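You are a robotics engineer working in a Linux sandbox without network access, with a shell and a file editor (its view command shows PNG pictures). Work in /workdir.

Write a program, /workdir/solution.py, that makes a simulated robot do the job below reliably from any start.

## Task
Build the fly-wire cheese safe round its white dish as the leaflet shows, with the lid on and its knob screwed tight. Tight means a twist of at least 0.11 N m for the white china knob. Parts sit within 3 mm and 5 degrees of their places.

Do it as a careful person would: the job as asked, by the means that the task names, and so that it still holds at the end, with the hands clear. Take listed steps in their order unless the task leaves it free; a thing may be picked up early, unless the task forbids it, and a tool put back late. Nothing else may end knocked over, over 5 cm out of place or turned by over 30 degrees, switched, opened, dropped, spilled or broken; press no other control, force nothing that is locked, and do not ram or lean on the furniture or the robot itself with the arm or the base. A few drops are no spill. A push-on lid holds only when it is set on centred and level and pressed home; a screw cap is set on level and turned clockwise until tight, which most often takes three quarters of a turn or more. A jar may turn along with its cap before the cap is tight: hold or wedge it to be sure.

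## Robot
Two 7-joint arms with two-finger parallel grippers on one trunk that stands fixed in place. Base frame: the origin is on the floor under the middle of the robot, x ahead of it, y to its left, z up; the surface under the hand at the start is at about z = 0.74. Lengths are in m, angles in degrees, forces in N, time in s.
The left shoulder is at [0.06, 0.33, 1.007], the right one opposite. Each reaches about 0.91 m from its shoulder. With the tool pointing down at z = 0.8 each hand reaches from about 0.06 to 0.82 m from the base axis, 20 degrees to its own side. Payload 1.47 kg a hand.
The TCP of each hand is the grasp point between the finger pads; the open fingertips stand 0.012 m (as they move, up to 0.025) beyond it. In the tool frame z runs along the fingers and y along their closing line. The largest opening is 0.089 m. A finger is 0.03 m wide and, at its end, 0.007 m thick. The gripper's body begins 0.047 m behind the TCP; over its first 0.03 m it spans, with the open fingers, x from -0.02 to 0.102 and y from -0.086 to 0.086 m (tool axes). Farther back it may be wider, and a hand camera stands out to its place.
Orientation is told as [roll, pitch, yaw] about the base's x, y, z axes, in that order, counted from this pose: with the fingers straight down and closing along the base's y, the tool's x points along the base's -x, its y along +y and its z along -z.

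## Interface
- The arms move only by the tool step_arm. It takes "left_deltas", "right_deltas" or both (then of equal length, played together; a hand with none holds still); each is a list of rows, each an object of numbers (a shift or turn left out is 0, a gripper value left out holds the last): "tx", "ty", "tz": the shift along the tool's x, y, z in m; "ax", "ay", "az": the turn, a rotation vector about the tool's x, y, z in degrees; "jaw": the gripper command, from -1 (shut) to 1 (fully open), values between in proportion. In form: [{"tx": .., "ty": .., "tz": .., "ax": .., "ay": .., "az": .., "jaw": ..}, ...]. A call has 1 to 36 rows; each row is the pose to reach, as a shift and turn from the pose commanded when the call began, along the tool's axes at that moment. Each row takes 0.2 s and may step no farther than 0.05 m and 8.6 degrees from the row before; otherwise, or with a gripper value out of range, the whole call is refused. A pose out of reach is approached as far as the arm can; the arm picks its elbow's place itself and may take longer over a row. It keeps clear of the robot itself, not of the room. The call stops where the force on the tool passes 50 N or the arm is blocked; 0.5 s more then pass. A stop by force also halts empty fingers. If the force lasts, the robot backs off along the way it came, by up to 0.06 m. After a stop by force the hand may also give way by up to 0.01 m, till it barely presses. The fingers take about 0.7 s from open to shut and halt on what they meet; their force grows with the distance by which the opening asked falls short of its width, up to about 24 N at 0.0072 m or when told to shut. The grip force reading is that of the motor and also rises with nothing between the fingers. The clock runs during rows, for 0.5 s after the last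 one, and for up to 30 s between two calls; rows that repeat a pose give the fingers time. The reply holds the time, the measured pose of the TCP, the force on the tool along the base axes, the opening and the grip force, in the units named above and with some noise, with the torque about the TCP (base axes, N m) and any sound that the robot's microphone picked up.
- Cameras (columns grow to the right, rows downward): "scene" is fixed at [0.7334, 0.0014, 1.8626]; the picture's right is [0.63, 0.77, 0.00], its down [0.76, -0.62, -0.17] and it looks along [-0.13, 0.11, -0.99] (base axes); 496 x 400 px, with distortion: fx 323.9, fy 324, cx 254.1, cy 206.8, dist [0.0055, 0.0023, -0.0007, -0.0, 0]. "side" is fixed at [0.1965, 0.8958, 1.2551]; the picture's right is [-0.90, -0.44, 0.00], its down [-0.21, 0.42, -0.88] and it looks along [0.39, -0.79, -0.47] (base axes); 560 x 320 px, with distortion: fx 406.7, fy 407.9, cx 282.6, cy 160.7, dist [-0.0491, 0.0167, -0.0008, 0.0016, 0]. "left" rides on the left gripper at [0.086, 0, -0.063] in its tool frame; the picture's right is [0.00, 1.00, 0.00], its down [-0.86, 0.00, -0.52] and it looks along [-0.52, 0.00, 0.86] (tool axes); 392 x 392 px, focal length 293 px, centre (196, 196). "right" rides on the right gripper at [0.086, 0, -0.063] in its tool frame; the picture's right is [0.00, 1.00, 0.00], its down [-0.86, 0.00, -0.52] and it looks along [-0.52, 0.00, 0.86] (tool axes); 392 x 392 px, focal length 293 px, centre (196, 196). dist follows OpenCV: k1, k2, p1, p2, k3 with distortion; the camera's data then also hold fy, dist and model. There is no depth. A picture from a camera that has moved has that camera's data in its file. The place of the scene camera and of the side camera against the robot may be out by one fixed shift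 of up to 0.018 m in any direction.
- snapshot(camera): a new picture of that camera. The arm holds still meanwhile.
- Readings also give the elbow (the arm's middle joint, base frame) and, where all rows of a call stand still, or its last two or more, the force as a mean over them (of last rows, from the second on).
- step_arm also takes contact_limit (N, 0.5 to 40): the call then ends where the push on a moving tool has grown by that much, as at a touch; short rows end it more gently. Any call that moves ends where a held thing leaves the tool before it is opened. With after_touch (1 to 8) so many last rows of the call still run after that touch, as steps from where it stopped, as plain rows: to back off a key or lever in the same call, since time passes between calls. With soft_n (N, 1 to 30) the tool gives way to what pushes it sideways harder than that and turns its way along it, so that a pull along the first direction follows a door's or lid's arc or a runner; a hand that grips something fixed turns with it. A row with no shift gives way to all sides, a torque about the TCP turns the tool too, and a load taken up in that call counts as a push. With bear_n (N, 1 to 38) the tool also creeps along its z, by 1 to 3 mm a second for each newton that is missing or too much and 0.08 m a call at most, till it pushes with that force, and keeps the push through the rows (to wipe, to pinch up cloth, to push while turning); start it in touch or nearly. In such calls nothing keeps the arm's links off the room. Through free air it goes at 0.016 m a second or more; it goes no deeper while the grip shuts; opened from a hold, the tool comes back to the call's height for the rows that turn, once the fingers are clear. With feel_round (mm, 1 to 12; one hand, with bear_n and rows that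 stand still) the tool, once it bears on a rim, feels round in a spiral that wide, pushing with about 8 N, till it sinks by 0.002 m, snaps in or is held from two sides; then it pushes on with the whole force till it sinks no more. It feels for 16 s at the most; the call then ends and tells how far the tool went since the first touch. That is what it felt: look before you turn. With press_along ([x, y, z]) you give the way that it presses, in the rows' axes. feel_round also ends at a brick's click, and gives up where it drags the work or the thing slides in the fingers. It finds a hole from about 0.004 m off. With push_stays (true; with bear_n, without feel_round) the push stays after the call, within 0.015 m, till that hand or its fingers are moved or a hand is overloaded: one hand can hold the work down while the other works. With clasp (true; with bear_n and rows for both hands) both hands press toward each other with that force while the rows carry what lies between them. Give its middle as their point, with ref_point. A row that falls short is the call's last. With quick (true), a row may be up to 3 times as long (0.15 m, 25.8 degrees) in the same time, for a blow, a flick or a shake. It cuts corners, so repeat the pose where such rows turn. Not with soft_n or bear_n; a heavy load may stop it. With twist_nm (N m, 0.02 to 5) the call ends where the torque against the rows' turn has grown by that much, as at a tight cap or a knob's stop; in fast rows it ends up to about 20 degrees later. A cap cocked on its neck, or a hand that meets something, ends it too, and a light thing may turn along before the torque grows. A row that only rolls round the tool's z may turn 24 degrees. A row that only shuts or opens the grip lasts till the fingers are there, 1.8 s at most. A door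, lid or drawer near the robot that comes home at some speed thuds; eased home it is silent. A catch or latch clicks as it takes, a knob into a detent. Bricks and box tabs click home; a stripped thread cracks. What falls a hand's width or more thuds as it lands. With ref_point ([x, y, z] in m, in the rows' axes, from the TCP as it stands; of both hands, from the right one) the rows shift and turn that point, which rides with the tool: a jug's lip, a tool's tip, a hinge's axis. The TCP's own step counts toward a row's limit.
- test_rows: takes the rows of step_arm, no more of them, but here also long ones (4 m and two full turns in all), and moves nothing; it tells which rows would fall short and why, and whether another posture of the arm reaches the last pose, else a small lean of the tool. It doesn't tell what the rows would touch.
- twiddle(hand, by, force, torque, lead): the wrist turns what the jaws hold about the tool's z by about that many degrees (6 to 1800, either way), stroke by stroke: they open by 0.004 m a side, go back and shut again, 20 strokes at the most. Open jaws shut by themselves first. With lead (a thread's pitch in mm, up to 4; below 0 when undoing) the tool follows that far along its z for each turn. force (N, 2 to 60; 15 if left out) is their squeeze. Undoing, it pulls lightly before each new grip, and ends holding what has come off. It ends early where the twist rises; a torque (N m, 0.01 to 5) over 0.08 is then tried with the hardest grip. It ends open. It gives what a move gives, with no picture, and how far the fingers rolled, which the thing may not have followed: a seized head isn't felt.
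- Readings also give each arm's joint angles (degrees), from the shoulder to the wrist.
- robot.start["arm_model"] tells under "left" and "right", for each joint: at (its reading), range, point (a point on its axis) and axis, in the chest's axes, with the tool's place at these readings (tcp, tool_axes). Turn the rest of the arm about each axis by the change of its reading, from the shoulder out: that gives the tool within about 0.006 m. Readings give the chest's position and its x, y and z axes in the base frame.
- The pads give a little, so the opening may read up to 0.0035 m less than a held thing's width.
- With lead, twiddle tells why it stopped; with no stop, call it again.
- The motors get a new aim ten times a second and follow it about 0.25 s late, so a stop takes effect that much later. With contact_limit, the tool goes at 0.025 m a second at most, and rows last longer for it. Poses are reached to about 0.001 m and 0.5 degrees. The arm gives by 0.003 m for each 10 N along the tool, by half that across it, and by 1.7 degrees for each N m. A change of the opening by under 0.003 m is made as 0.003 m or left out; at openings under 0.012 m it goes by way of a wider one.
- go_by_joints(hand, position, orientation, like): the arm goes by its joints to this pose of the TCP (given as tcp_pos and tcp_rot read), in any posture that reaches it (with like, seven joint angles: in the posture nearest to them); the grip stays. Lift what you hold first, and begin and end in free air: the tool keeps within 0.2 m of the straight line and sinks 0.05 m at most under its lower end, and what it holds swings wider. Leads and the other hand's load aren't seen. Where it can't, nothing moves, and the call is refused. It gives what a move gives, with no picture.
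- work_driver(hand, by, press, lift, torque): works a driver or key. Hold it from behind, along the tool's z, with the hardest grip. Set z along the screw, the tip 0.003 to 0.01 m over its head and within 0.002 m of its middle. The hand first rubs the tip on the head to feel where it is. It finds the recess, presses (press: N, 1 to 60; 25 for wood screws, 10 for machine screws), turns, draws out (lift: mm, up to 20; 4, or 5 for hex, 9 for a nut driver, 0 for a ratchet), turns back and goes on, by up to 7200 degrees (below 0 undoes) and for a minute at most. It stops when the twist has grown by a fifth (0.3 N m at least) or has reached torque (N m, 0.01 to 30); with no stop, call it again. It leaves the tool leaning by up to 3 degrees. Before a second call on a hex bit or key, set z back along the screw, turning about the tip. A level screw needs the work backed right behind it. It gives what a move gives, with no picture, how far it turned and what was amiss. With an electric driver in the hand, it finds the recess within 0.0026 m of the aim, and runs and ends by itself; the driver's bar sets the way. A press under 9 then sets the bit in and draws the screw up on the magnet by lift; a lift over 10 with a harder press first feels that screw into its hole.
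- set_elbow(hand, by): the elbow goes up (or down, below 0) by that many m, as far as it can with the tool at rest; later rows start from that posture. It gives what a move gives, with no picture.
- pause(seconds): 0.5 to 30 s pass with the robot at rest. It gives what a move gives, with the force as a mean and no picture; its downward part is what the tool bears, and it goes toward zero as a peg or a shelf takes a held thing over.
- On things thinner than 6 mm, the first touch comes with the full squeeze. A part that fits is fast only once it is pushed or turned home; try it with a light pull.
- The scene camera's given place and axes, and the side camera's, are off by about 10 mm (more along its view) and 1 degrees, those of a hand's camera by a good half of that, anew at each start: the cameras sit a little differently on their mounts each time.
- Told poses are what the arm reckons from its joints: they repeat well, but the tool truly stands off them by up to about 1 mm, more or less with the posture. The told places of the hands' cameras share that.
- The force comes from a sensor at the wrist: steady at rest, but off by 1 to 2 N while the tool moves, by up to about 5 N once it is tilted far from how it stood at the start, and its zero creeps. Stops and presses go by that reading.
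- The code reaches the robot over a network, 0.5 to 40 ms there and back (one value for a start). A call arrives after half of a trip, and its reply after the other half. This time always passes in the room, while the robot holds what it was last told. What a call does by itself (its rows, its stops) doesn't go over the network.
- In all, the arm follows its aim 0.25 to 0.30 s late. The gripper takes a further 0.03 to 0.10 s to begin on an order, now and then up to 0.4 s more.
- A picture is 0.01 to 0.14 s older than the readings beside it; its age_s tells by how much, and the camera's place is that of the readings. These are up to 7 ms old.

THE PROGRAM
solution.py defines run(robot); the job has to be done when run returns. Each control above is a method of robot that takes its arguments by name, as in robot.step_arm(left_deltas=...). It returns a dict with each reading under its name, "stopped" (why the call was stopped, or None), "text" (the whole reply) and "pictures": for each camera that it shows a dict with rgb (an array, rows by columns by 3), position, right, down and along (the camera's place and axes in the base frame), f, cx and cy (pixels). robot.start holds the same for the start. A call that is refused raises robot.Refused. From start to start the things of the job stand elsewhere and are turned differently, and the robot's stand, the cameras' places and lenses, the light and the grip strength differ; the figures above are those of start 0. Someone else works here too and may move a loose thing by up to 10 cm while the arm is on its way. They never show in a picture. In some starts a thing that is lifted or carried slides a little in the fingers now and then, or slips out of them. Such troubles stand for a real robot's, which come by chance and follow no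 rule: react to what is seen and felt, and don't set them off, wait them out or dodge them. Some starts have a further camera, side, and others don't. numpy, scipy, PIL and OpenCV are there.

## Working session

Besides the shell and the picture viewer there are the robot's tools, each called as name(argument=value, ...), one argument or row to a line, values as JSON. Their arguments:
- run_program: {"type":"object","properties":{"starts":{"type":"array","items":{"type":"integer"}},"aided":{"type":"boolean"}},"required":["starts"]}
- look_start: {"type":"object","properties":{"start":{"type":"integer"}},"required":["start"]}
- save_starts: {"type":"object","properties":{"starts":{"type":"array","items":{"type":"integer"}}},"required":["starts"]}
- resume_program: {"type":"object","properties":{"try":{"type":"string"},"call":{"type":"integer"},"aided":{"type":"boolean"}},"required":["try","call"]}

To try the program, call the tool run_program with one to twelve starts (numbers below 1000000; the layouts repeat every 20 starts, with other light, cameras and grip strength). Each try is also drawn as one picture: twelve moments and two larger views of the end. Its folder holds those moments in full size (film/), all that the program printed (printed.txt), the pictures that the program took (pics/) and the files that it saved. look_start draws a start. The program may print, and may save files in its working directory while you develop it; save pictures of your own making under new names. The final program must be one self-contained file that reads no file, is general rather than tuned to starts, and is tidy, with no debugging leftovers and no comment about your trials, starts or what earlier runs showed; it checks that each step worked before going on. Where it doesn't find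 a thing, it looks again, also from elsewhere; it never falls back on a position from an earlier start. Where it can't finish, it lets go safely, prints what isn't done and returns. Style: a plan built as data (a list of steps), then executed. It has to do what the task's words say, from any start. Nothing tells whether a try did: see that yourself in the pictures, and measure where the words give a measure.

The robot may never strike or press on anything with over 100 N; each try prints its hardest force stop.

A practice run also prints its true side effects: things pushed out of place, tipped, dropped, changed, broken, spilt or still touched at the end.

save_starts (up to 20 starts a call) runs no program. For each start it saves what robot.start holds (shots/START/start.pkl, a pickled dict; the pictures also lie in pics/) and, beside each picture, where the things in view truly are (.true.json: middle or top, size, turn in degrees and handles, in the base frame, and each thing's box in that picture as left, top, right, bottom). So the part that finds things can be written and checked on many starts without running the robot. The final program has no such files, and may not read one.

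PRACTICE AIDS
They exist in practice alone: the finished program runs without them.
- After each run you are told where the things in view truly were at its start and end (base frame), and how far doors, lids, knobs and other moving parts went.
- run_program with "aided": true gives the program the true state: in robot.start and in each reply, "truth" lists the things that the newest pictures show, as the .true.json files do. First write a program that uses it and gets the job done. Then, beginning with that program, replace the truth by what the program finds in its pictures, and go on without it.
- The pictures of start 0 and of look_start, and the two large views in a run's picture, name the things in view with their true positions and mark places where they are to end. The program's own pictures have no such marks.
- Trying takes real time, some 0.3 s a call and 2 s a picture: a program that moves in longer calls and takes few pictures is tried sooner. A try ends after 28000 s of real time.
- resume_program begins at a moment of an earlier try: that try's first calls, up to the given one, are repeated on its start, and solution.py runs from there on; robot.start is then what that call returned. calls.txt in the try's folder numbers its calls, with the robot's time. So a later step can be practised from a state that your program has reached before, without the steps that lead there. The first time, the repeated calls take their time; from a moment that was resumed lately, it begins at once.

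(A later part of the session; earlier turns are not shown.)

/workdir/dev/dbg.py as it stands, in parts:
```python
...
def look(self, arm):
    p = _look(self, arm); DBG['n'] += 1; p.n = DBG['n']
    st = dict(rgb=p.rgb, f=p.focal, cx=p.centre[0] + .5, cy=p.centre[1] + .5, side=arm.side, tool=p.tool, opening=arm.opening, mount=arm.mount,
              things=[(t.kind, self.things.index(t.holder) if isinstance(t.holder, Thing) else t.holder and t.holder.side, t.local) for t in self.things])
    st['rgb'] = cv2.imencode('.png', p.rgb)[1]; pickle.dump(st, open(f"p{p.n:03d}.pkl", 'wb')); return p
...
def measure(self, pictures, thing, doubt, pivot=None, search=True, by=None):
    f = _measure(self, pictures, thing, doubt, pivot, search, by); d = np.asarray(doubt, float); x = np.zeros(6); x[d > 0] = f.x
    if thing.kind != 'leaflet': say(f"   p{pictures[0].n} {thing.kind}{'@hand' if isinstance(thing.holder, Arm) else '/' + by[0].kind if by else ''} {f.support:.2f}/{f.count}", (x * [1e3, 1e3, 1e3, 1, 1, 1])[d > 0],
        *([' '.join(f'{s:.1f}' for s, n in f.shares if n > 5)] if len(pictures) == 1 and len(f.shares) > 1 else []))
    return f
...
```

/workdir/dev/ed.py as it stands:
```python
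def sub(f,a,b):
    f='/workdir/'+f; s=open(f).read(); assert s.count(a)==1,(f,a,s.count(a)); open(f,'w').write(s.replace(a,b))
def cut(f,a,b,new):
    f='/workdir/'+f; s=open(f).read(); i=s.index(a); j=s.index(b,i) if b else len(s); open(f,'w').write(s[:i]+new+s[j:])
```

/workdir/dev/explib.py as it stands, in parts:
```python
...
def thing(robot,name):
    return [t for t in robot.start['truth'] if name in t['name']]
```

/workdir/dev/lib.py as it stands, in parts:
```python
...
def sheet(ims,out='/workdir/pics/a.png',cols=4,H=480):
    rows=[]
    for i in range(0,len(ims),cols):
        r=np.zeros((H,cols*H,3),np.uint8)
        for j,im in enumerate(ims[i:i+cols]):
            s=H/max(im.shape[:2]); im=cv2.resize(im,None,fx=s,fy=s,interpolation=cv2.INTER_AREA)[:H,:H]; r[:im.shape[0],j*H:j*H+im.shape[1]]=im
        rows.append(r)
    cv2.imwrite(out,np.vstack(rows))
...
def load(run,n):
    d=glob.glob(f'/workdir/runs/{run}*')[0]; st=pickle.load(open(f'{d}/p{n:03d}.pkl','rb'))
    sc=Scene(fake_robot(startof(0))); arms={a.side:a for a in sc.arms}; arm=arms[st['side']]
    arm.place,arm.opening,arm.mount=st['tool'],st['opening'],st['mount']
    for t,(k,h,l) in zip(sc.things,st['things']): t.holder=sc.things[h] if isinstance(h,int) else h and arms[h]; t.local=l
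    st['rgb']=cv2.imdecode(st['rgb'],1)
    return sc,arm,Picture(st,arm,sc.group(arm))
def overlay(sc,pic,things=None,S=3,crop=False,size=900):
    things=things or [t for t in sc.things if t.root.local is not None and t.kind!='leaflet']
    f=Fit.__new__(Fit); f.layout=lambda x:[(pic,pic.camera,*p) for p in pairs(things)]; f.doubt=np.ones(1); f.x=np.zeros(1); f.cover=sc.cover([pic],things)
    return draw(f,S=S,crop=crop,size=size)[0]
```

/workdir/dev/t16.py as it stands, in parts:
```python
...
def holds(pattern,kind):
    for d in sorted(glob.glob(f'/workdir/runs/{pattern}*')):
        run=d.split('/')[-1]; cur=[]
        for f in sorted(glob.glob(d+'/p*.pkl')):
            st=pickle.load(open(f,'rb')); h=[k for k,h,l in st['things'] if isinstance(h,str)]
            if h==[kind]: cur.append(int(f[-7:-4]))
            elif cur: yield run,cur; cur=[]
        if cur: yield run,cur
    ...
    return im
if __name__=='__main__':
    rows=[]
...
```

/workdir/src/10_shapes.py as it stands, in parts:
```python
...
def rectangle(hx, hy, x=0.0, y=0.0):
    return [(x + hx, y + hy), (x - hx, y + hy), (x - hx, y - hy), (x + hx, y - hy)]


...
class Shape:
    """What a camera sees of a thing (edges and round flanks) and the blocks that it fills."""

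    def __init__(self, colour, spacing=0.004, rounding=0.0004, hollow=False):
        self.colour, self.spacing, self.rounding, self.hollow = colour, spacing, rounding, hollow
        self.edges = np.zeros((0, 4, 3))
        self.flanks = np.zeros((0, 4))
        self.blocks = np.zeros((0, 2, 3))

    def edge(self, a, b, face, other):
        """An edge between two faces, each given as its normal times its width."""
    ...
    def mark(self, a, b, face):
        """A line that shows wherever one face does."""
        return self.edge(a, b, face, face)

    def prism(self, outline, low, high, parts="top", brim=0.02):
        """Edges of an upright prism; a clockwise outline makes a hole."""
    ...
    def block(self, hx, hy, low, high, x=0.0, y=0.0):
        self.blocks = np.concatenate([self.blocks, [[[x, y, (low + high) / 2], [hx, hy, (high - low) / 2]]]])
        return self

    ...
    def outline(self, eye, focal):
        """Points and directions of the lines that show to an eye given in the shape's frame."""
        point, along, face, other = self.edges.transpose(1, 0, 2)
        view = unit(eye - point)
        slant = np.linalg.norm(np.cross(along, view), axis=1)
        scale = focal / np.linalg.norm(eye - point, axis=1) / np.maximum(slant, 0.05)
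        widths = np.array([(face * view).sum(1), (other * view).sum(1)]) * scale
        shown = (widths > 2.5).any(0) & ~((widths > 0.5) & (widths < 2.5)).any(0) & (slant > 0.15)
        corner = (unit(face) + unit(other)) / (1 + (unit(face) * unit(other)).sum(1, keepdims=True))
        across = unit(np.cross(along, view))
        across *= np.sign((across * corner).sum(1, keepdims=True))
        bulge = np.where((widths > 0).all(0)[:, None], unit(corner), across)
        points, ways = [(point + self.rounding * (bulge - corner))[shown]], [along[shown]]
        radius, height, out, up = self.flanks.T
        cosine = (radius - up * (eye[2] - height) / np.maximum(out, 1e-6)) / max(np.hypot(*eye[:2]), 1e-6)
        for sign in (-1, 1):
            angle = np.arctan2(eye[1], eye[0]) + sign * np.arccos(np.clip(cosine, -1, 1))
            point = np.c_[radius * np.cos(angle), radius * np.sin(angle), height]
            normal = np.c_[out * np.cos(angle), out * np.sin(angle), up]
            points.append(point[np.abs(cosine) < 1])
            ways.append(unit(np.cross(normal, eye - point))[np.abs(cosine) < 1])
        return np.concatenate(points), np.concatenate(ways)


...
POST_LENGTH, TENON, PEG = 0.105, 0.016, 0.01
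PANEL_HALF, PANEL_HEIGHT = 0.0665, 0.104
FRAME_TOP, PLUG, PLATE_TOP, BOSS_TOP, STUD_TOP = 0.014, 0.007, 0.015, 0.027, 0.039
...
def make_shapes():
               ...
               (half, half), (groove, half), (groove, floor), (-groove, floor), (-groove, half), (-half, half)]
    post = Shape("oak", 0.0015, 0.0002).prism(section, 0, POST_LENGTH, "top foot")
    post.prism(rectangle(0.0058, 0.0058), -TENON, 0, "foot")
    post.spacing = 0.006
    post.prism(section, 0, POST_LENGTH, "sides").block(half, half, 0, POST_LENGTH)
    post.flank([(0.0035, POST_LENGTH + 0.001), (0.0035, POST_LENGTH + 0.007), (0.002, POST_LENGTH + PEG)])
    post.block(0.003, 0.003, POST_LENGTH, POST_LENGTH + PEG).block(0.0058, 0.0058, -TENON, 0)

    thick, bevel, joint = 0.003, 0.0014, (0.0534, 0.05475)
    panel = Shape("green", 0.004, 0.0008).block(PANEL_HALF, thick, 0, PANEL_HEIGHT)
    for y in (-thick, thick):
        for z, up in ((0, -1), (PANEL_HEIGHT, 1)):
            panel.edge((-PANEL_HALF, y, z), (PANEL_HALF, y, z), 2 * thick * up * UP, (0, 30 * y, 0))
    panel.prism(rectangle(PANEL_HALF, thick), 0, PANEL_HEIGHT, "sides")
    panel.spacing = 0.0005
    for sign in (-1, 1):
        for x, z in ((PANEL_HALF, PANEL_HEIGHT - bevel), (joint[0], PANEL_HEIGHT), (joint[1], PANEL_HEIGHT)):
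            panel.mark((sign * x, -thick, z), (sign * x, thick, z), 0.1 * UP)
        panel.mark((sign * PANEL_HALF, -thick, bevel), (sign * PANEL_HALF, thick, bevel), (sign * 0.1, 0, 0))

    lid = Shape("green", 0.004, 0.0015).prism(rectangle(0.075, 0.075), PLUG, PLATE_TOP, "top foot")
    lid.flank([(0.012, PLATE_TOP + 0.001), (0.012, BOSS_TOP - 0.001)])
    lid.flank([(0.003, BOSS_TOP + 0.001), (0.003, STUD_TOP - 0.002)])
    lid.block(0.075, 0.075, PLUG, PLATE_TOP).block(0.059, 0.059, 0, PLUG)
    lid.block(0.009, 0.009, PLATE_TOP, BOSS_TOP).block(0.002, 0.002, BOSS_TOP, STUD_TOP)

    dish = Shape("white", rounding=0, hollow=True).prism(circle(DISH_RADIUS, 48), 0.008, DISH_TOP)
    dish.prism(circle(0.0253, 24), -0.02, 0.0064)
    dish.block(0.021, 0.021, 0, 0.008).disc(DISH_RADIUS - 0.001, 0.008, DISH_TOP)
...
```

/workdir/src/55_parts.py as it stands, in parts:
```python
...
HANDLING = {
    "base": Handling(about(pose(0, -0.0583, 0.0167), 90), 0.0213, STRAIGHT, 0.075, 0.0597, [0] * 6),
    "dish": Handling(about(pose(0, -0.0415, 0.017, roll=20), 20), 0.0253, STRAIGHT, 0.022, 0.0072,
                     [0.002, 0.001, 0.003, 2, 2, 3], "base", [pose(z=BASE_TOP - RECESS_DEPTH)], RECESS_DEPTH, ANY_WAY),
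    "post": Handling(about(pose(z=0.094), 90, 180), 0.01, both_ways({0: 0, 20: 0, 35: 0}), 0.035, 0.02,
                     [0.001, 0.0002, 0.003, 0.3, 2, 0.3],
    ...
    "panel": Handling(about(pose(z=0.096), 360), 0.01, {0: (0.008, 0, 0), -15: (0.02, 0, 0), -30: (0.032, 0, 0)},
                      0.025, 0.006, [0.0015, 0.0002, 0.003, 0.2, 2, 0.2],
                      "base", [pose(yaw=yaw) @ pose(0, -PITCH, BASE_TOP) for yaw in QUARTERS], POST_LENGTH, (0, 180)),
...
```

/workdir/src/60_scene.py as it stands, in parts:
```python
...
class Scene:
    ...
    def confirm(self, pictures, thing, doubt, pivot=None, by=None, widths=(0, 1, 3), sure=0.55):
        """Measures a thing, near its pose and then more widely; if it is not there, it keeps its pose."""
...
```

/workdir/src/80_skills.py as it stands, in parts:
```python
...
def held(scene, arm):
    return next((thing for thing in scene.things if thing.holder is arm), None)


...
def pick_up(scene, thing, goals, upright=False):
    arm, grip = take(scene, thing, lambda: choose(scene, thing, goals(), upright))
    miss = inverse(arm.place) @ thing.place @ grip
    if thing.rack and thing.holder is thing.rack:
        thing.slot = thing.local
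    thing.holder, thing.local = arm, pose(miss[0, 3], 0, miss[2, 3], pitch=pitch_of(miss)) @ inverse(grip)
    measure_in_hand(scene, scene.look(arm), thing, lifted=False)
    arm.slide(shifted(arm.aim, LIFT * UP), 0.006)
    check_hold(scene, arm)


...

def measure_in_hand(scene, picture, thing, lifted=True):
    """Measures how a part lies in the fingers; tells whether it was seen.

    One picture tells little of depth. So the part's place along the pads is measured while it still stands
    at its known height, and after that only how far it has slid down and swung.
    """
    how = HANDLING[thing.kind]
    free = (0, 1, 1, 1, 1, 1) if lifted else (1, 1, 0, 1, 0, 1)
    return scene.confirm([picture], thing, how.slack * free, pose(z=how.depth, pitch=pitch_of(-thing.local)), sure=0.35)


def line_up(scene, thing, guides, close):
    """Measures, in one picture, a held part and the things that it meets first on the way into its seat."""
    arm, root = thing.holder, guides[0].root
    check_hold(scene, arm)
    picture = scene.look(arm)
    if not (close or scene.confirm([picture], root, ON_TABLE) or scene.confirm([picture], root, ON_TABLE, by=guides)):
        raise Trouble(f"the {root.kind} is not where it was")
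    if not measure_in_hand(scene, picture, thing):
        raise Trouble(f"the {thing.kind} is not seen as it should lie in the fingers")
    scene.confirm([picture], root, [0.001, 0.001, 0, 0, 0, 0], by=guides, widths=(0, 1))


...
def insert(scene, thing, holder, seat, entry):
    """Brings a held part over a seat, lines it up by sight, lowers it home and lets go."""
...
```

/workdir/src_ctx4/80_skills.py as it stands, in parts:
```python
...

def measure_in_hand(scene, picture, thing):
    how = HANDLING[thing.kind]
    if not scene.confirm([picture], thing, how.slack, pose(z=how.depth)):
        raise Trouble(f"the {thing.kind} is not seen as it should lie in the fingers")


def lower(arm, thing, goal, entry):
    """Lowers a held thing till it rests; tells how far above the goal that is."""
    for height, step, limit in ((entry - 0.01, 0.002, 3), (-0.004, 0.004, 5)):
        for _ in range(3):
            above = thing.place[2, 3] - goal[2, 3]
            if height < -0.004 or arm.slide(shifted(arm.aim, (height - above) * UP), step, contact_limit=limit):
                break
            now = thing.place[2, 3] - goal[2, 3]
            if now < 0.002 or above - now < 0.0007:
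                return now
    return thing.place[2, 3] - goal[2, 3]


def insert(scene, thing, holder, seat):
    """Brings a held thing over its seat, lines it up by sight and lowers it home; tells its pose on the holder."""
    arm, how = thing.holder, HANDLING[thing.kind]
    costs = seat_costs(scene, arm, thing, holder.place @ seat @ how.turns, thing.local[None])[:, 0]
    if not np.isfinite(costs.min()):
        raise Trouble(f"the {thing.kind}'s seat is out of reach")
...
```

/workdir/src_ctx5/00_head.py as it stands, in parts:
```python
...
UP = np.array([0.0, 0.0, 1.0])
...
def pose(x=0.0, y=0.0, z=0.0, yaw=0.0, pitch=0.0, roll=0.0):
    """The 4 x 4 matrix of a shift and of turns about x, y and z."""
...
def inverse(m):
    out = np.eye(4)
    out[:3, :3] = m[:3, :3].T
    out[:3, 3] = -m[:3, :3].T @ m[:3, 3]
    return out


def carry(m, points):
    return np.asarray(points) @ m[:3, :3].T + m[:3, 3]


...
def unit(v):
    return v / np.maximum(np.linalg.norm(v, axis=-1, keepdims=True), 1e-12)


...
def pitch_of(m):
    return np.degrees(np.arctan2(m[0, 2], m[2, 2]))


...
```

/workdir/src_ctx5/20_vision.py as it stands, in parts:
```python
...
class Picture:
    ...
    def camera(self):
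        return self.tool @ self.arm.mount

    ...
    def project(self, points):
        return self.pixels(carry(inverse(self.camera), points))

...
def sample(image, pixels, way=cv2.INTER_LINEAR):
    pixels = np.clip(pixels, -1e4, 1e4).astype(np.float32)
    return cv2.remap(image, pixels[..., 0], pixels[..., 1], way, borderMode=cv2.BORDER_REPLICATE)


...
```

View /workdir/pics/a.png

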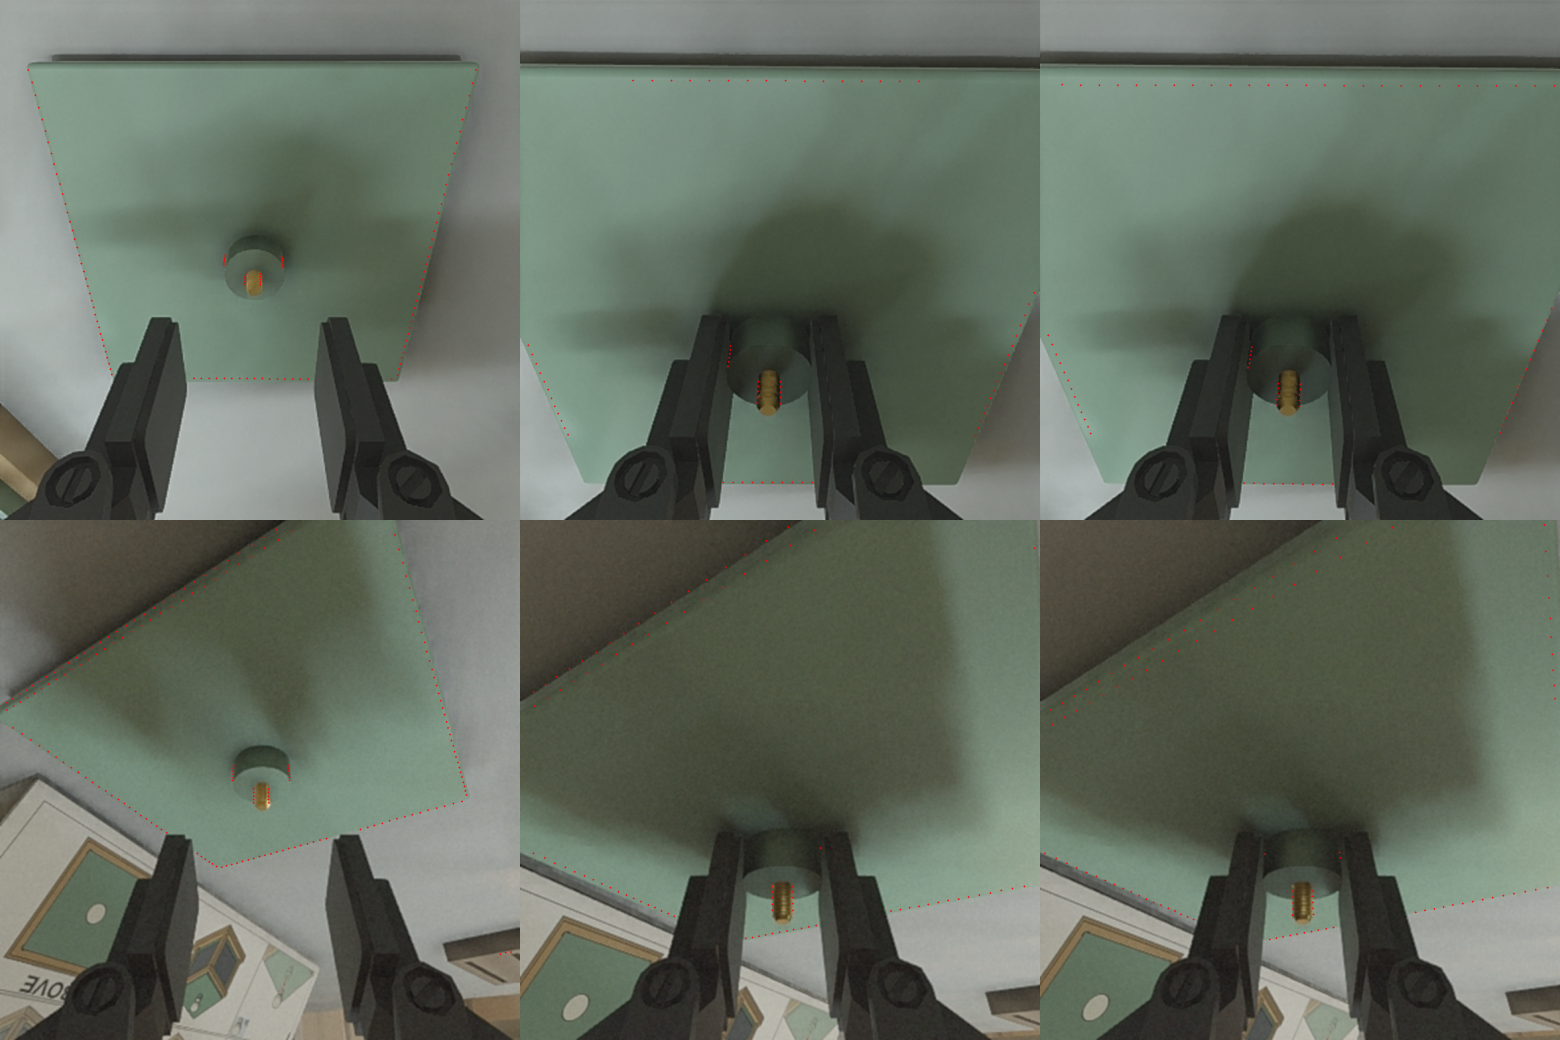

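```bash
cd /workdir && cat > /tmp/e5.py <<'EOF'
import sys; sys.path.insert(0,'/workdir/dev')
from ed import *
sub('src/10_shapes.py','''    def __init__(self, colour, spacing=0.004, rounding=0.0004, hollow=False):
        self.colour, self.spacing, self.rounding, self.hollow = colour, spacing, rounding, hollow''','''    def __init__(self, colour, spacing=0.004, rounding=0.0004, hollow=False, smooth=False):
        self.colour, self.spacing, self.rounding, self.hollow, self.smooth = colour, spacing, rounding, hollow, smooth''')
sub('src/10_shapes.py','''        shown = (widths > 2.5).any(0) & ~((widths > 0.5) & (widths < 2.5)).any(0) & (slant > 0.15)
''','''        shown = (widths > 2.5).any(0) & ~((widths > 0.5) & (widths < 2.5)).any(0) & (slant > 0.15)
        if self.smooth:
            shown = (widths.prod(0) < 0) & (slant > 0.15)
''')
sub('src/10_shapes.py','lid = Shape("green", 0.004, 0.0015)','lid = Shape("green", 0.004, 0.0015, smooth=True)')
cut('src/10_shapes.py','    thick, bevel, joint','    lid = Shape','''    thick, bevel = 0.003, 0.00135
    panel = Shape("green", 0.004, 0.0008).block(PANEL_HALF, thick, 0, PANEL_HEIGHT)
    for y in (-thick, thick):
        for z, up in ((0, -1), (PANEL_HEIGHT, 1)):
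            panel.edge((-PANEL_HALF, y, z), (PANEL_HALF, y, z), 2 * thick * up * UP, (0, 30 * y, 0))
    panel.prism(rectangle(PANEL_HALF, thick), 0, PANEL_HEIGHT, "sides")
    for sign in (-1, 1):
        panel.spacing = 0.0005
        for x in (PANEL_HALF - bevel, 0.05475, 0.0534):
            panel.mark((sign * x, -thick, PANEL_HEIGHT), (sign * x, thick, PANEL_HEIGHT), 0.1 * UP)
        panel.spacing = 0.00015
        panel.mark((sign * PANEL_HALF, -thick, bevel), (sign * PANEL_HALF, thick, bevel), (sign * 0.1, 0, 0))

''')
EOF
python3 /tmp/e5.py; cd dev; cat > t17.py <<'EOF'
from t16 import *
import lib
def green_end(pic,a,b):
    """px beyond b (going from a) where the green ends"""
    A,B=pic.project(np.array([a,b])); u=unit(B-A); s=np.arange(-14,14,.25); n=u[::-1]*(-1,1)
    c=np.mean([sample(pic.rgb.astype(np.float32),(B+s[:,None]*u+k*n)[None])[0] for k in(-2,-1,0,1,2)],0); g=np.log((c[:,0]+3)/(c[:,1]+3))
    g0=np.median(g[:12]); far=np.flatnonzero(g>g0+0.12)
    if not len(far): return np.nan
    g1=g[min(far[0]+8,len(g)-1)]; return s[np.argmax(g>(g0+g1)/2)]
def key(pic,th):
    if th.kind=='panel':
        sg=np.sign(th.local[0,0]); a,b=carry(th.place,[[sg*PANEL_HALF,0,.02],[sg*PANEL_HALF,0,.00135]])
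    else:
        c=carry(inverse(th.place),pic.camera[:3,3]); i=np.argmax(np.abs(c[:2])); p=np.array([0,0,.0085]); p[i]=np.sign(c[i])*.0747; p[1-i]=np.clip(c[1-i]*.6,-.05,.05)
        if abs(c[i])<.075: p[2]=.0135
        q=p.copy(); q[i]*=.9; a,b=carry(th.place,[q,p])
    return green_end(pic,a,b)*np.linalg.norm(b-pic.camera[:3,3])/.293
def replay(run,ns,kick=None,upto=5):
    out=[]; local=None
    for n in ns[:upto]:
        sc,arm,pic=load(run,n); th=held(sc,arm)
        if local is None: nom=local=th.local
        th.local=local; P=pose(z=HANDLING[th.kind].depth,pitch=pitch_of(-nom))
        if kick is not None and n==ns[1]: th.local=P@pose(*kick)@inverse(P)@local
        ok=measure_in_hand(sc,pic,th,lifted=n!=ns[0]); local=th.local
        f=sc.measure([pic],th,[1e-5,0,0,0,0,0],search=False); th.local=local
        D=inverse(P)@local@inverse(nom)@P
        out.append((ok,f.support,np.r_[D[:3,3]*1e3,Rotation.from_matrix(D[:3,:3]).as_rotvec(degrees=True)],key(pic,th) if n!=ns[0] and th.kind in('panel','lid') else np.nan))
    return out
if __name__=='__main__':
    kind=sys.argv[1]; R=[]
    for pat in sys.argv[2:]:
        for run,ns in holds(pat,kind):
            if len(ns)<3: continue
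            o=replay(run,ns,upto=3); R.append([*o[2][2],o[1][3],o[2][3],o[2][1]])
            if kind!='panel' or abs(o[2][3])>.5 or abs(o[1][3])>.5 or abs(o[2][2][2])>1.5 or abs(o[2][2][4])>1:
                print(run[:3],run[-2:],ns[0],*[f"{s:.2f}[{v[0]:.1f} {v[2]:.1f} p{v[4]:.1f} r{v[3]:.1f}] k{k:.1f} |" for ok,s,v,k in o])
    R=np.array(R); print(len(R),'mean',np.nanmean(R,0).round(2),'sd',np.nanstd(R,0).round(2))
EOF
python3 t17.py panel 019 020 > /tmp/a.txt & python3 t17.py lid 018 019 020; wait; cat /tmp/a.txt
```

```text
018 40 52 0.93[-0.9 0.0 p-0.0 r-0.1] knan | 0.93[-0.9 0.1 p-0.0 r-0.1] k2.7 | 0.93[-0.9 0.3 p-1.4 r0.2] k2.7 |
019 40 66 0.91[-1.4 -0.0 p-0.0 r-0.2] knan | 0.96[-1.4 0.1 p-0.0 r-0.3] k2.9 | 0.92[-1.4 0.1 p0.0 r-0.3] k2.8 |
019 44 62 0.80[0.3 0.0 p0.0 r0.7] knan | 0.78[0.3 -1.2 p0.4 r0.0] k1.6 | 0.75[0.3 -1.2 p0.5 r0.0] k1.5 |
019 47 64 0.65[-0.1 0.0 p0.0 r0.4] knan | 0.91[-0.1 -0.7 p-0.2 r-0.2] k0.5 | 0.94[-0.1 -0.5 p-0.4 r-0.2] k0.7 |
019 52 65 0.92[-0.0 0.0 p0.0 r-0.0] knan | 0.94[-0.0 0.3 p-0.2 r-0.2] k0.2 | 0.92[-0.0 0.3 p-0.2 r-0.2] k-0.2 |
020 54 80 0.93[0.5 0.0 p-0.0 r0.2] knan | 0.91[0.5 -0.1 p-0.4 r0.2] k0.1 | 0.96[0.5 0.2 p-0.6 r0.2] k0.2 |
020 55 66 0.70[1.9 -0.0 p-0.0 r-1.0] knan | 0.95[1.9 -1.5 p-0.1 r0.0] k0.2 | 0.94[1.9 -1.6 p0.0 r-0.0] k0.2 |
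020 55 83 0.72[-0.7 0.0 p-0.0 r-0.7] knan | 0.68[-0.7 -1.4 p0.9 r0.2] k3.0 | 0.66[-0.7 -1.7 p1.1 r0.2] k3.1 |
020 57 82 0.70[2.2 0.0 p-0.0 r-0.6] knan | 0.87[2.2 -1.1 p-0.2 r-0.1] k0.5 | 0.82[2.2 -1.0 p-0.2 r-0.1] k-0.1 |
020 58 120 0.60[-3.6 -0.0 p0.0 r0.5] knan | 0.64[-3.6 0.8 p-1.5 r0.2] k1.9 | 0.62[-3.6 0.7 p-1.4 r0.1] k2.7 |
020 58 137 0.75[-0.5 0.0 p0.0 r0.6] knan | 0.81[-0.5 -1.2 p0.5 r-0.1] k1.6 | 0.81[-0.4 -1.2 p0.5 r-0.1] k1.9 |
020 59 60 0.71[2.1 0.0 p0.0 r-0.8] knan | 0.65[2.1 2.2 p-2.2 r0.1] k-1.2 | 0.68[2.1 2.2 p-2.2 r0.1] k-1.2 |
020 61 64 1.00[0.0 0.0 p0.0 r-0.1] knan | 0.95[0.0 0.1 p-0.3 r0.1] k-0.2 | 0.84[0.0 -0.4 p0.1 r0.3] k0.0 |
13 mean [ 0.   -0.01 -0.29  0.03 -0.33 -0.04  1.06  1.11  0.83] sd [1.5  0.07 1.04 0.18 0.87 0.46 1.26 1.36 0.11]
019 40 44 0.74[-0.7 -0.0 p0.0 r0.2] knan | 0.91[-0.7 0.1 p0.2 r-0.0] k-0.3 | 0.90[-0.7 0.1 p0.3 r0.0] k-0.6 |
019 40 49 0.83[-0.3 -0.0 p-0.0 r0.0] knan | 0.92[-0.3 -0.2 p0.0 r-0.1] k-0.2 | 0.92[-0.3 -0.1 p0.1 r-0.0] k-0.6 |
019 40 54 0.78[-0.6 0.0 p-0.0 r-0.1] knan | 0.82[-0.6 0.1 p0.2 r-0.0] k-0.3 | 0.81[-0.6 0.1 p0.2 r-0.0] k-0.8 |
019 42 39 0.65[-0.0 0.0 p-0.0 r0.1] knan | 0.80[-0.0 2.2 p2.1 r-0.2] k-3.8 | 0.71[-0.0 2.3 p2.2 r-0.3] k-4.1 |
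019 44 42 0.79[-0.5 0.0 p0.0 r0.0] knan | 0.83[-0.5 0.2 p0.2 r0.1] k-0.1 | 0.86[-0.5 0.2 p0.2 r0.1] k-0.6 |
019 47 39 0.75[-0.5 0.0 p-0.0 r-0.1] knan | 0.77[-0.5 0.2 p0.3 r-0.1] k-0.4 | 0.77[-0.5 0.2 p0.2 r-0.1] k-0.5 |
019 50 37 0.57[2.3 -0.0 p-0.0 r0.1] knan | 0.82[2.3 -2.7 p-0.4 r-0.0] k-0.1 | 0.86[2.3 -2.7 p-0.4 r0.0] k-0.2 |
019 50 42 0.55[0.7 -0.0 p-0.0 r0.1] knan | 0.81[0.7 -2.8 p-0.4 r0.0] k-0.2 | 0.84[0.7 -2.8 p-0.4 r0.0] k-0.5 |
019 50 47 0.80[0.5 0.0 p0.0 r0.1] knan | 0.88[0.5 3.0 p1.4 r-0.0] k0.0 | 0.88[0.5 3.0 p1.3 r-0.0] k-0.3 |
019 50 55 0.50[1.3 -0.0 p0.0 r-0.0] knan | 0.85[1.3 -3.2 p-0.5 r-0.0] k-0.4 | 0.84[1.3 -3.2 p-0.5 r-0.0] k-0.5 |
019 52 50 0.96[0.1 0.0 p0.0 r0.1] knan | 0.94[0.1 0.1 p-0.0 r0.1] k-0.4 | 0.93[0.1 0.1 p-0.0 r0.0] k-0.6 |
019 52 55 0.88[0.4 0.0 p0.0 r0.2] knan | 0.88[0.4 -0.1 p-0.1 r0.1] k-0.3 | 0.90[0.4 -0.1 p-0.1 r0.1] k-0.5 |
020 54 37 0.56[-2.2 0.0 p-0.0 r-0.1] knan | 0.74[-2.2 0.7 p1.0 r-0.0] k-0.1 | 0.76[-2.1 3.0 p3.4 r-0.2] k-4.7 |
020 54 60 0.76[-0.6 0.0 p-0.0 r-0.1] knan | 0.89[-0.6 0.2 p0.4 r-0.1] k-0.1 | 0.88[-0.6 0.2 p0.4 r-0.1] k-0.6 |
020 54 70 0.64[-2.3 -0.0 p-0.0 r-0.1] knan | 0.74[-2.3 -4.3 p2.6 r-0.1] k0.0 | 0.74[-1.9 -0.6 p-0.5 r-0.0] k2.6 |
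020 55 39 0.63[-2.1 -0.0 p0.0 r-0.0] knan | 0.74[-2.1 0.4 p0.8 r0.0] k-0.3 | 0.77[-2.1 0.4 p0.8 r0.0] k-0.5 |
020 55 50 0.73[-0.4 -0.0 p-0.0 r-0.2] knan | 0.83[-0.4 0.4 p0.5 r0.0] k-0.4 | 0.85[-0.4 0.3 p0.4 r0.1] k-0.9 |
020 55 55 0.71[-2.2 0.0 p-0.0 r-0.4] knan | 0.75[-2.2 0.7 p0.7 r0.0] k-0.1 | 0.75[-2.2 0.7 p0.7 r0.1] k-1.0 |
020 56 37 0.74[-1.9 -0.0 p-0.0 r-0.1] knan | 0.72[-1.9 0.2 p0.4 r0.1] k-0.4 | 0.77[-1.9 0.2 p0.3 r0.1] k-0.8 |
020 56 42 0.80[-0.5 -0.0 p0.0 r0.1] knan | 0.83[-0.5 0.1 p0.3 r-0.0] k-0.3 | 0.81[-0.5 0.1 p0.3 r-0.1] k-0.6 |
020 56 47 0.76[-0.5 0.0 p0.0 r-0.0] knan | 0.94[-0.5 -0.3 p0.0 r-0.1] k-0.3 | 0.95[-0.5 -0.2 p0.1 r-0.0] k-0.6 |
020 57 37 0.79[-0.6 -0.0 p-0.0 r0.1] knan | 0.78[-0.6 0.3 p0.3 r-0.0] k-0.1 | 0.84[-0.6 -1.2 p-1.2 r-0.0] k3.2 |
020 57 57 0.71[-1.0 -0.0 p-0.0 r0.0] knan | 0.77[-1.0 0.3 p0.5 r-0.0] k-0.3 | 0.74[-1.0 -0.2 p-0.3 r-0.1] k1.1 |
020 58 105 0.86[1.7 0.0 p-0.0 r-0.4] knan | 0.90[1.7 -5.0 p-0.5 r-0.2] k-0.3 | 0.90[1.7 -4.9 p-0.5 r-0.1] k-0.6 |
020 59 40 0.86[-0.2 -0.0 p0.0 r0.0] knan | 0.89[-0.2 18.2 p3.0 r0.0] k-1.0 | 0.83[-0.3 18.4 p2.8 r0.1] k-0.6 |
020 60 42 0.78[0.2 0.0 p-0.0 r0.1] knan | 0.88[0.2 -0.3 p-0.0 r-0.0] k-0.3 | 0.95[0.2 -0.4 p-0.0 r-0.0] k-0.6 |
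020 60 47 0.83[1.0 -0.0 p0.0 r-0.1] knan | 0.85[1.0 -1.3 p-0.8 r-0.1] k-0.4 | 0.86[1.0 -3.5 p-0.6 r-0.1] k-0.4 |
020 60 52 0.69[-0.9 0.0 p0.0 r0.0] knan | 0.65[-0.9 0.7 p0.5 r0.0] k-0.1 | 0.72[-1.0 -1.2 p-1.3 r0.1] k3.2 |
020 61 37 0.93[-0.0 -0.0 p-0.0 r-0.1] knan | 0.84[-0.0 -0.2 p-0.2 r-0.1] k-0.4 | 0.81[-0.0 -0.2 p-0.2 r-0.1] k-0.7 |
57 mean [-0.37 -0.02  0.18 -0.03  0.25  0.03 -0.25 -0.34  0.84] sd [0.86 0.18 2.74 0.08 0.75 0.18 0.5  1.13 0.07]
```

```bash
cd /workdir/dev && cat > t18.py <<'EOF'
from t17 import *
ims=[]
for a in sys.argv[1:]:
    run,n0,k=a.split(':'); local=None
    for n in range(int(n0),int(n0)+int(k)+1):
        sc,arm,pic=load(run,n); th=held(sc,arm)
        if local is not None: th.local=local
        measure_in_hand(sc,pic,th,lifted=n!=int(n0)); local=th.local
    pic.load={th:th.place}
    if th.kind=='panel':
        im=overlay(sc,pic,[th],S=6,size=1e5); ims.append(im[1100:2352,800:1552])
    else: ims.append(overlay(sc,pic,[th],S=2))
sheet(ims,cols=3,H=520)
EOF
python3 t18.py 019_start40:66:1 020_start55:83:1 020_start58:120:0 020_start54:37:0 020_start56:37:0 020_start55:39:0
```

```text
(no output)
```

View /workdir/pics/a.png

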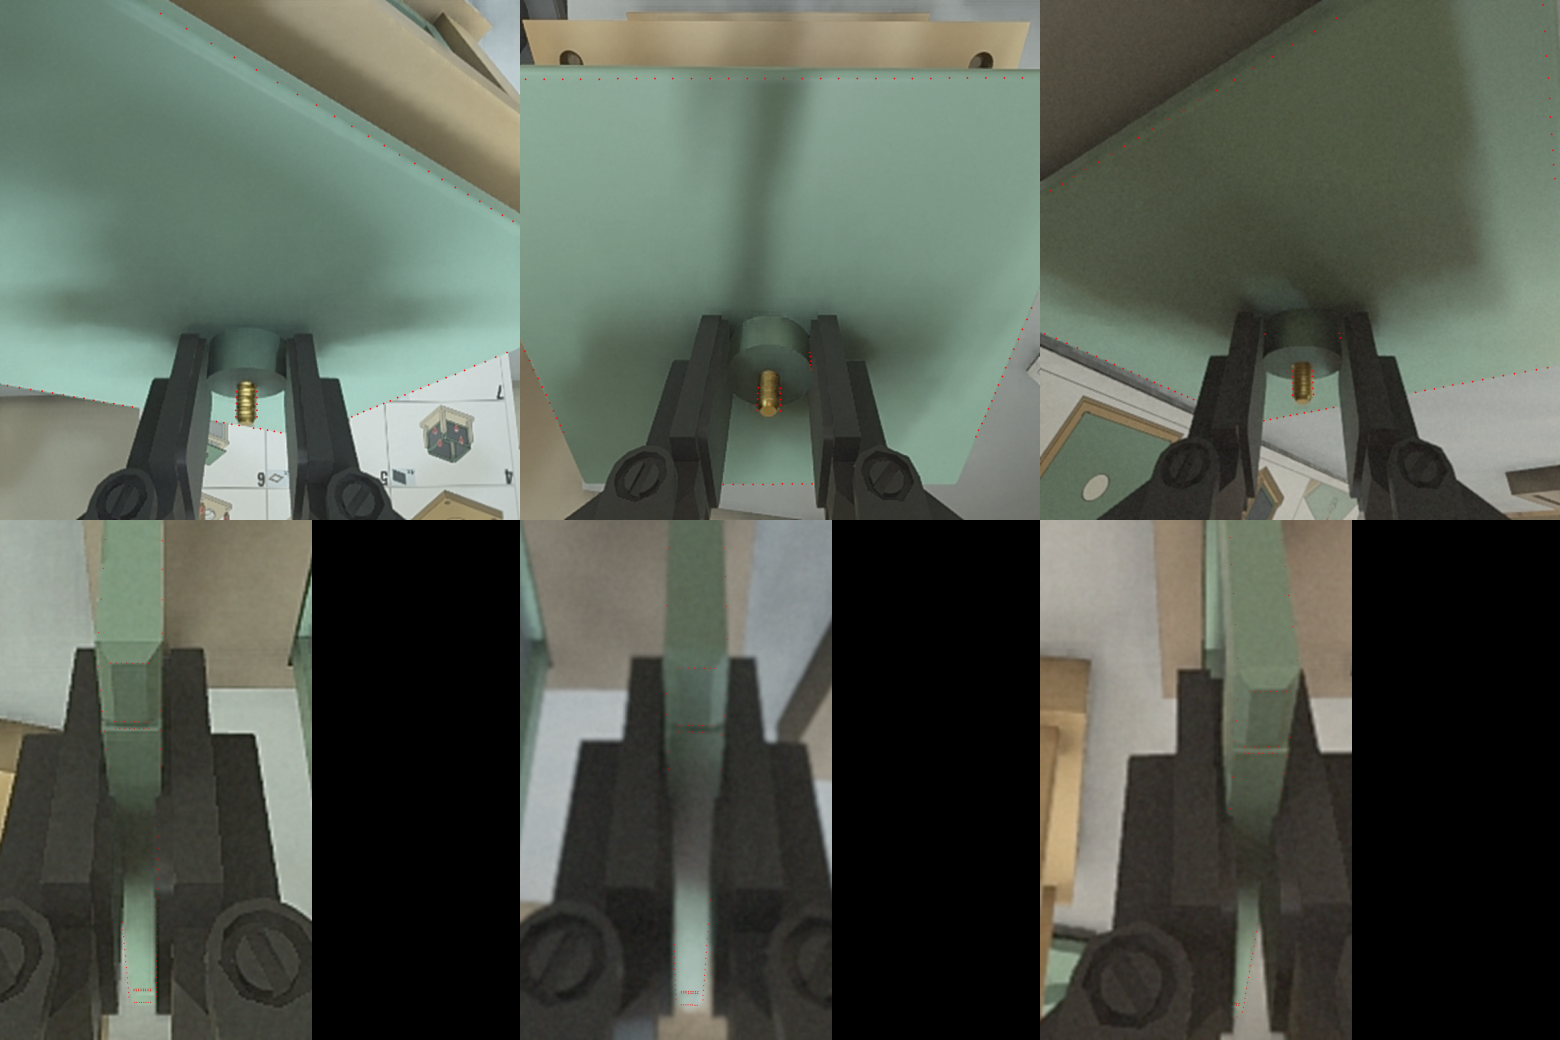

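```bash
cd /workdir && cat > /tmp/e6.py <<'EOF'
import sys; sys.path.insert(0,'/workdir/dev')
from ed import *
cut('src/80_skills.py','def measure_in_hand(','def line_up(','''def measure_in_hand(scene, picture, thing):
    """Measures how far a part has slid and swung in the fingers; tells whether it was seen."""
    how = HANDLING[thing.kind]
    pinch = pose(z=how.depth, pitch=pitch_of(-thing.local))
    seen = scene.confirm([picture], thing, how.slack, pinch, sure=0.4)
    if seen and thing.kind == "panel":
        find_toe(picture, thing)
    return seen


def find_toe(picture, panel):
    """Swings a held panel's pose till its near lower corner lies where its green ends in the picture."""
    end = np.sign(panel.local[0, 0]) * PANEL_HALF
    hinge, angles = pose(0.85 * end, 0, PANEL_HEIGHT), np.sign(end) * np.arange(6, -6, -0.05)
    swings = np.array([hinge @ pose(pitch=angle) @ inverse(hinge) for angle in angles])
    toes = np.array([(end, y, BEVEL, 1) for y in (-0.001, 0, 0.001)]) @ (panel.place @ swings).transpose(0, 2, 1)
    red, green, _ = sample(picture.rgb.astype(np.float32), picture.project(toes[..., :3])).mean(1).T + 3
    redness = np.log(red / green) - np.median(np.log(red / green)[:20])
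    if redness.max() > 0.12:
        beyond = redness[np.argmax(redness > 0.12):][:14].max()
        panel.local = panel.local @ swings[np.argmax(redness > beyond / 2)]


''')
sub('src/80_skills.py','''    measure_in_hand(scene, scene.look(arm), thing, lifted=False)
''','')
sub('src/10_shapes.py','PANEL_HALF, PANEL_HEIGHT = 0.0665, 0.104','PANEL_HALF, PANEL_HEIGHT, BEVEL = 0.0665, 0.104, 0.00135')
sub('src/10_shapes.py','thick, bevel = 0.003, 0.00135','thick = 0.003')
sub('src/10_shapes.py','PANEL_HALF - bevel, 0.05475','PANEL_HALF - BEVEL, 0.05475')
sub('src/10_shapes.py','-thick, bevel), (sign * PANEL_HALF, thick, bevel)','-thick, BEVEL), (sign * PANEL_HALF, thick, BEVEL)')
sub('src/55_parts.py','0.025, 0.006, [0.0015, 0.0002, 0.003, 0.2, 2, 0.2]','0.025, 0.006, [0, 0.0002, 0.003, 0.2, 2, 0.2]')
EOF
python3 /tmp/e6.py; cd dev; cat > t17.py <<'EOF'
from t16 import *
import lib
def green_end(pic,a,b):
    A,B=pic.project(np.array([a,b])); u=unit(B-A); s=np.arange(-14,14,.25); n=u[::-1]*(-1,1)
    c=np.mean([sample(pic.rgb.astype(np.float32),(B+s[:,None]*u+k*n)[None])[0] for k in(-2,-1,0,1,2)],0); g=np.log((c[:,0]+3)/(c[:,1]+3))
    g0=np.median(g[:12]); far=np.flatnonzero(g>g0+0.12)
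    if not len(far): return np.nan
    g1=g[min(far[0]+8,len(g)-1)]; return s[np.argmax(g>(g0+g1)/2)]
def key(pic,th):
    if th.kind=='panel':
        sg=np.sign(th.local[0,0]); a,b=carry(th.place,[[sg*PANEL_HALF,0,.02],[sg*PANEL_HALF,0,.00135]])
    elif th.kind=='lid':
        c=carry(inverse(th.place),pic.camera[:3,3]); i=np.argmax(np.abs(c[:2])); p=np.array([0,0,.0085]); p[i]=np.sign(c[i])*.0747; p[1-i]=np.clip(c[1-i]*.6,-.05,.05)
        if abs(c[i])<.075: p[2]=.0135
        q=p.copy(); q[i]*=.9; a,b=carry(th.place,[q,p])
    else: return 0
    return green_end(pic,a,b)*np.linalg.norm(b-pic.camera[:3,3])/.293
def replay(run,ns,kick=None,upto=3,show=None):
    out=[]; nom=local=held(*load(run,ns[0])[:2]).local
    for n in ns[(run<'021'):upto]:
        sc,arm,pic=load(run,n); th=held(sc,arm)
        th.local=local; P=pose(z=HANDLING[th.kind].depth,pitch=pitch_of(-nom))
        if kick is not None and not out: th.local=P@pose(*kick)@inverse(P)@local
        ok=measure_in_hand(sc,pic,th); local=th.local
        f=sc.measure([pic],th,[1e-5,0,0,0,0,0],search=False); th.local=local
        D=inverse(P)@local@inverse(nom)@P
        out.append((ok,f.support,np.r_[D[:3,3]*1e3,Rotation.from_matrix(D[:3,:3]).as_rotvec(degrees=True)],key(pic,th),local))
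        if show is not None: pic.load={th:th.place}; show.append(overlay(sc,pic,[th],S=2))
    return out
if __name__=='__main__':
    kind=sys.argv[1]; R=[]
    for pat in sys.argv[2:]:
        for run,ns in holds(pat,kind):
            if len(ns)<3: continue
            o=replay(run,ns)[:2]; R.append([*o[1][2],o[0][3],o[1][3],o[1][1]]); v=o[1][2]
            if not(o[0][0] and o[1][0]) or not abs(o[1][3])<.6 or abs(v[0])>1.5 or abs(v[2])>2.5 or abs(v[4])>1.2 or np.abs(v-o[0][2]).max()>1:
                print(run[:3],run[-2:],ns[0],*[f"{s:.2f}[{v[0]:.1f} {v[2]:.1f} p{v[4]:.1f} r{v[3]:.1f}] k{k:.1f} |" for ok,s,v,k,_ in o])
    R=np.array(R); print(kind,len(R),'mean',np.nanmean(R,0).round(2),'sd',np.nanstd(R,0).round(2))
EOF
python3 t17.py panel 019 020 > /tmp/a.txt & python3 t17.py lid 018 019 020;  python3 t17.py frame 018 019 020; python3 t17.py knob 018 019 020; wait; cat /tmp/a.txt
```

```text
018 40 52 0.93[1.7 -0.3 p-0.2 r-0.0] k0.2 | 0.93[1.7 -0.3 p-1.4 r0.3] k0.3 |
019 44 62 1.00[0.7 -1.2 p0.2 r0.0] k1.3 | 1.00[0.7 -1.2 p0.2 r0.0] k1.1 |
019 47 64 0.92[0.1 -0.7 p-0.2 r-0.2] k0.3 | 0.94[0.2 -0.7 p-0.2 r-0.2] k0.7 |
020 55 66 0.95[2.0 -1.4 p-0.1 r0.0] k0.2 | 0.94[2.0 -1.6 p-0.0 r-0.0] k0.2 |
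020 55 83 0.95[1.7 -1.2 p-0.2 r0.2] k0.2 | 0.94[1.7 -1.4 p-0.0 r0.1] k0.2 |
020 57 82 0.95[2.4 -1.0 p-0.3 r-0.1] k0.1 | 0.96[2.5 -1.0 p-0.3 r-0.1] k-0.7 |
020 58 120 0.92[-0.3 -0.2 p-1.5 r0.0] k-1.4 | 0.98[-0.3 -0.1 p-1.5 r0.0] k0.2 |
020 59 60 0.99[0.8 2.1 p-1.6 r0.1] k0.3 | 0.90[0.7 2.2 p-1.6 r0.0] k0.4 |
020 61 64 0.95[-0.0 0.1 p-0.2 r0.1] k-0.1 | 0.93[-0.9 0.1 p0.2 r0.0] k1.0 |
lid 13 mean [ 0.83 -0.01 -0.39 -0.01 -0.43 -0.07  0.27  0.33  0.95] sd [0.95 0.08 0.96 0.15 0.64 0.48 0.6  0.45 0.03]
019 40 61 0.90[0.4 5.7 p-0.0 r-1.4] k0.0 | 0.91[0.5 5.5 p0.1 r-2.2] k0.0 |
019 50 73 0.96[0.2 -0.5 p0.1 r0.3] k0.0 | 0.87[0.6 3.9 p0.1 r0.9] k0.0 |
020 59 55 0.91[-0.4 5.0 p0.3 r2.1] k0.0 | 0.95[-0.4 5.0 p0.2 r2.2] k0.0 |
frame 12 mean [0.12 0.   0.67 0.11 0.07 0.05 0.   0.   0.93] sd [0.3  0.08 2.43 0.99 0.2  0.07 0.   0.   0.02]
019 50 47 0.86[-0.0 2.0 p1.7 r-0.0] k0.0 | 0.89[-0.0 4.0 p1.5 r0.1] k0.0 |
020 56 52 0.76[-0.0 -0.7 p-0.8 r0.0] k-0.1 | 0.59[-0.0 -2.1 p-0.6 r0.0] k0.0 |
020 58 77 0.78[-0.0 0.2 p0.3 r-0.1] k0.0 | 0.79[-0.0 -1.0 p0.6 r-0.1] k0.0 |
020 59 40 0.89[0.0 19.5 p2.2 r0.1] k0.0 | 0.79[0.0 19.4 p2.2 r0.2] k0.0 |
panel 57 mean [-0.05 -0.   -0.32 -0.02 -0.08  0.01 -0.    0.01  0.77] sd [0.09 0.11 2.8  0.07 0.47 0.11 0.06 0.05 0.12]Traceback (most recent call last):
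  File "/workdir/dev/t17.py", line 35, in <module>
    o=replay(run,ns)[:2]; R.append([*o[1][2],o[0][3],o[1][3],o[1][1]]); v=o[1][2]
      ~~~~~~^^^^^^^^
  File "/workdir/dev/t17.py", line 22, in replay
    th.local=local; P=pose(z=HANDLING[th.kind].depth,pitch=pitch_of(-nom))
    ^^^^^^^^
AttributeError: 'NoneType' object has no attribute 'local' and no __dict__ for setting new attributes
```

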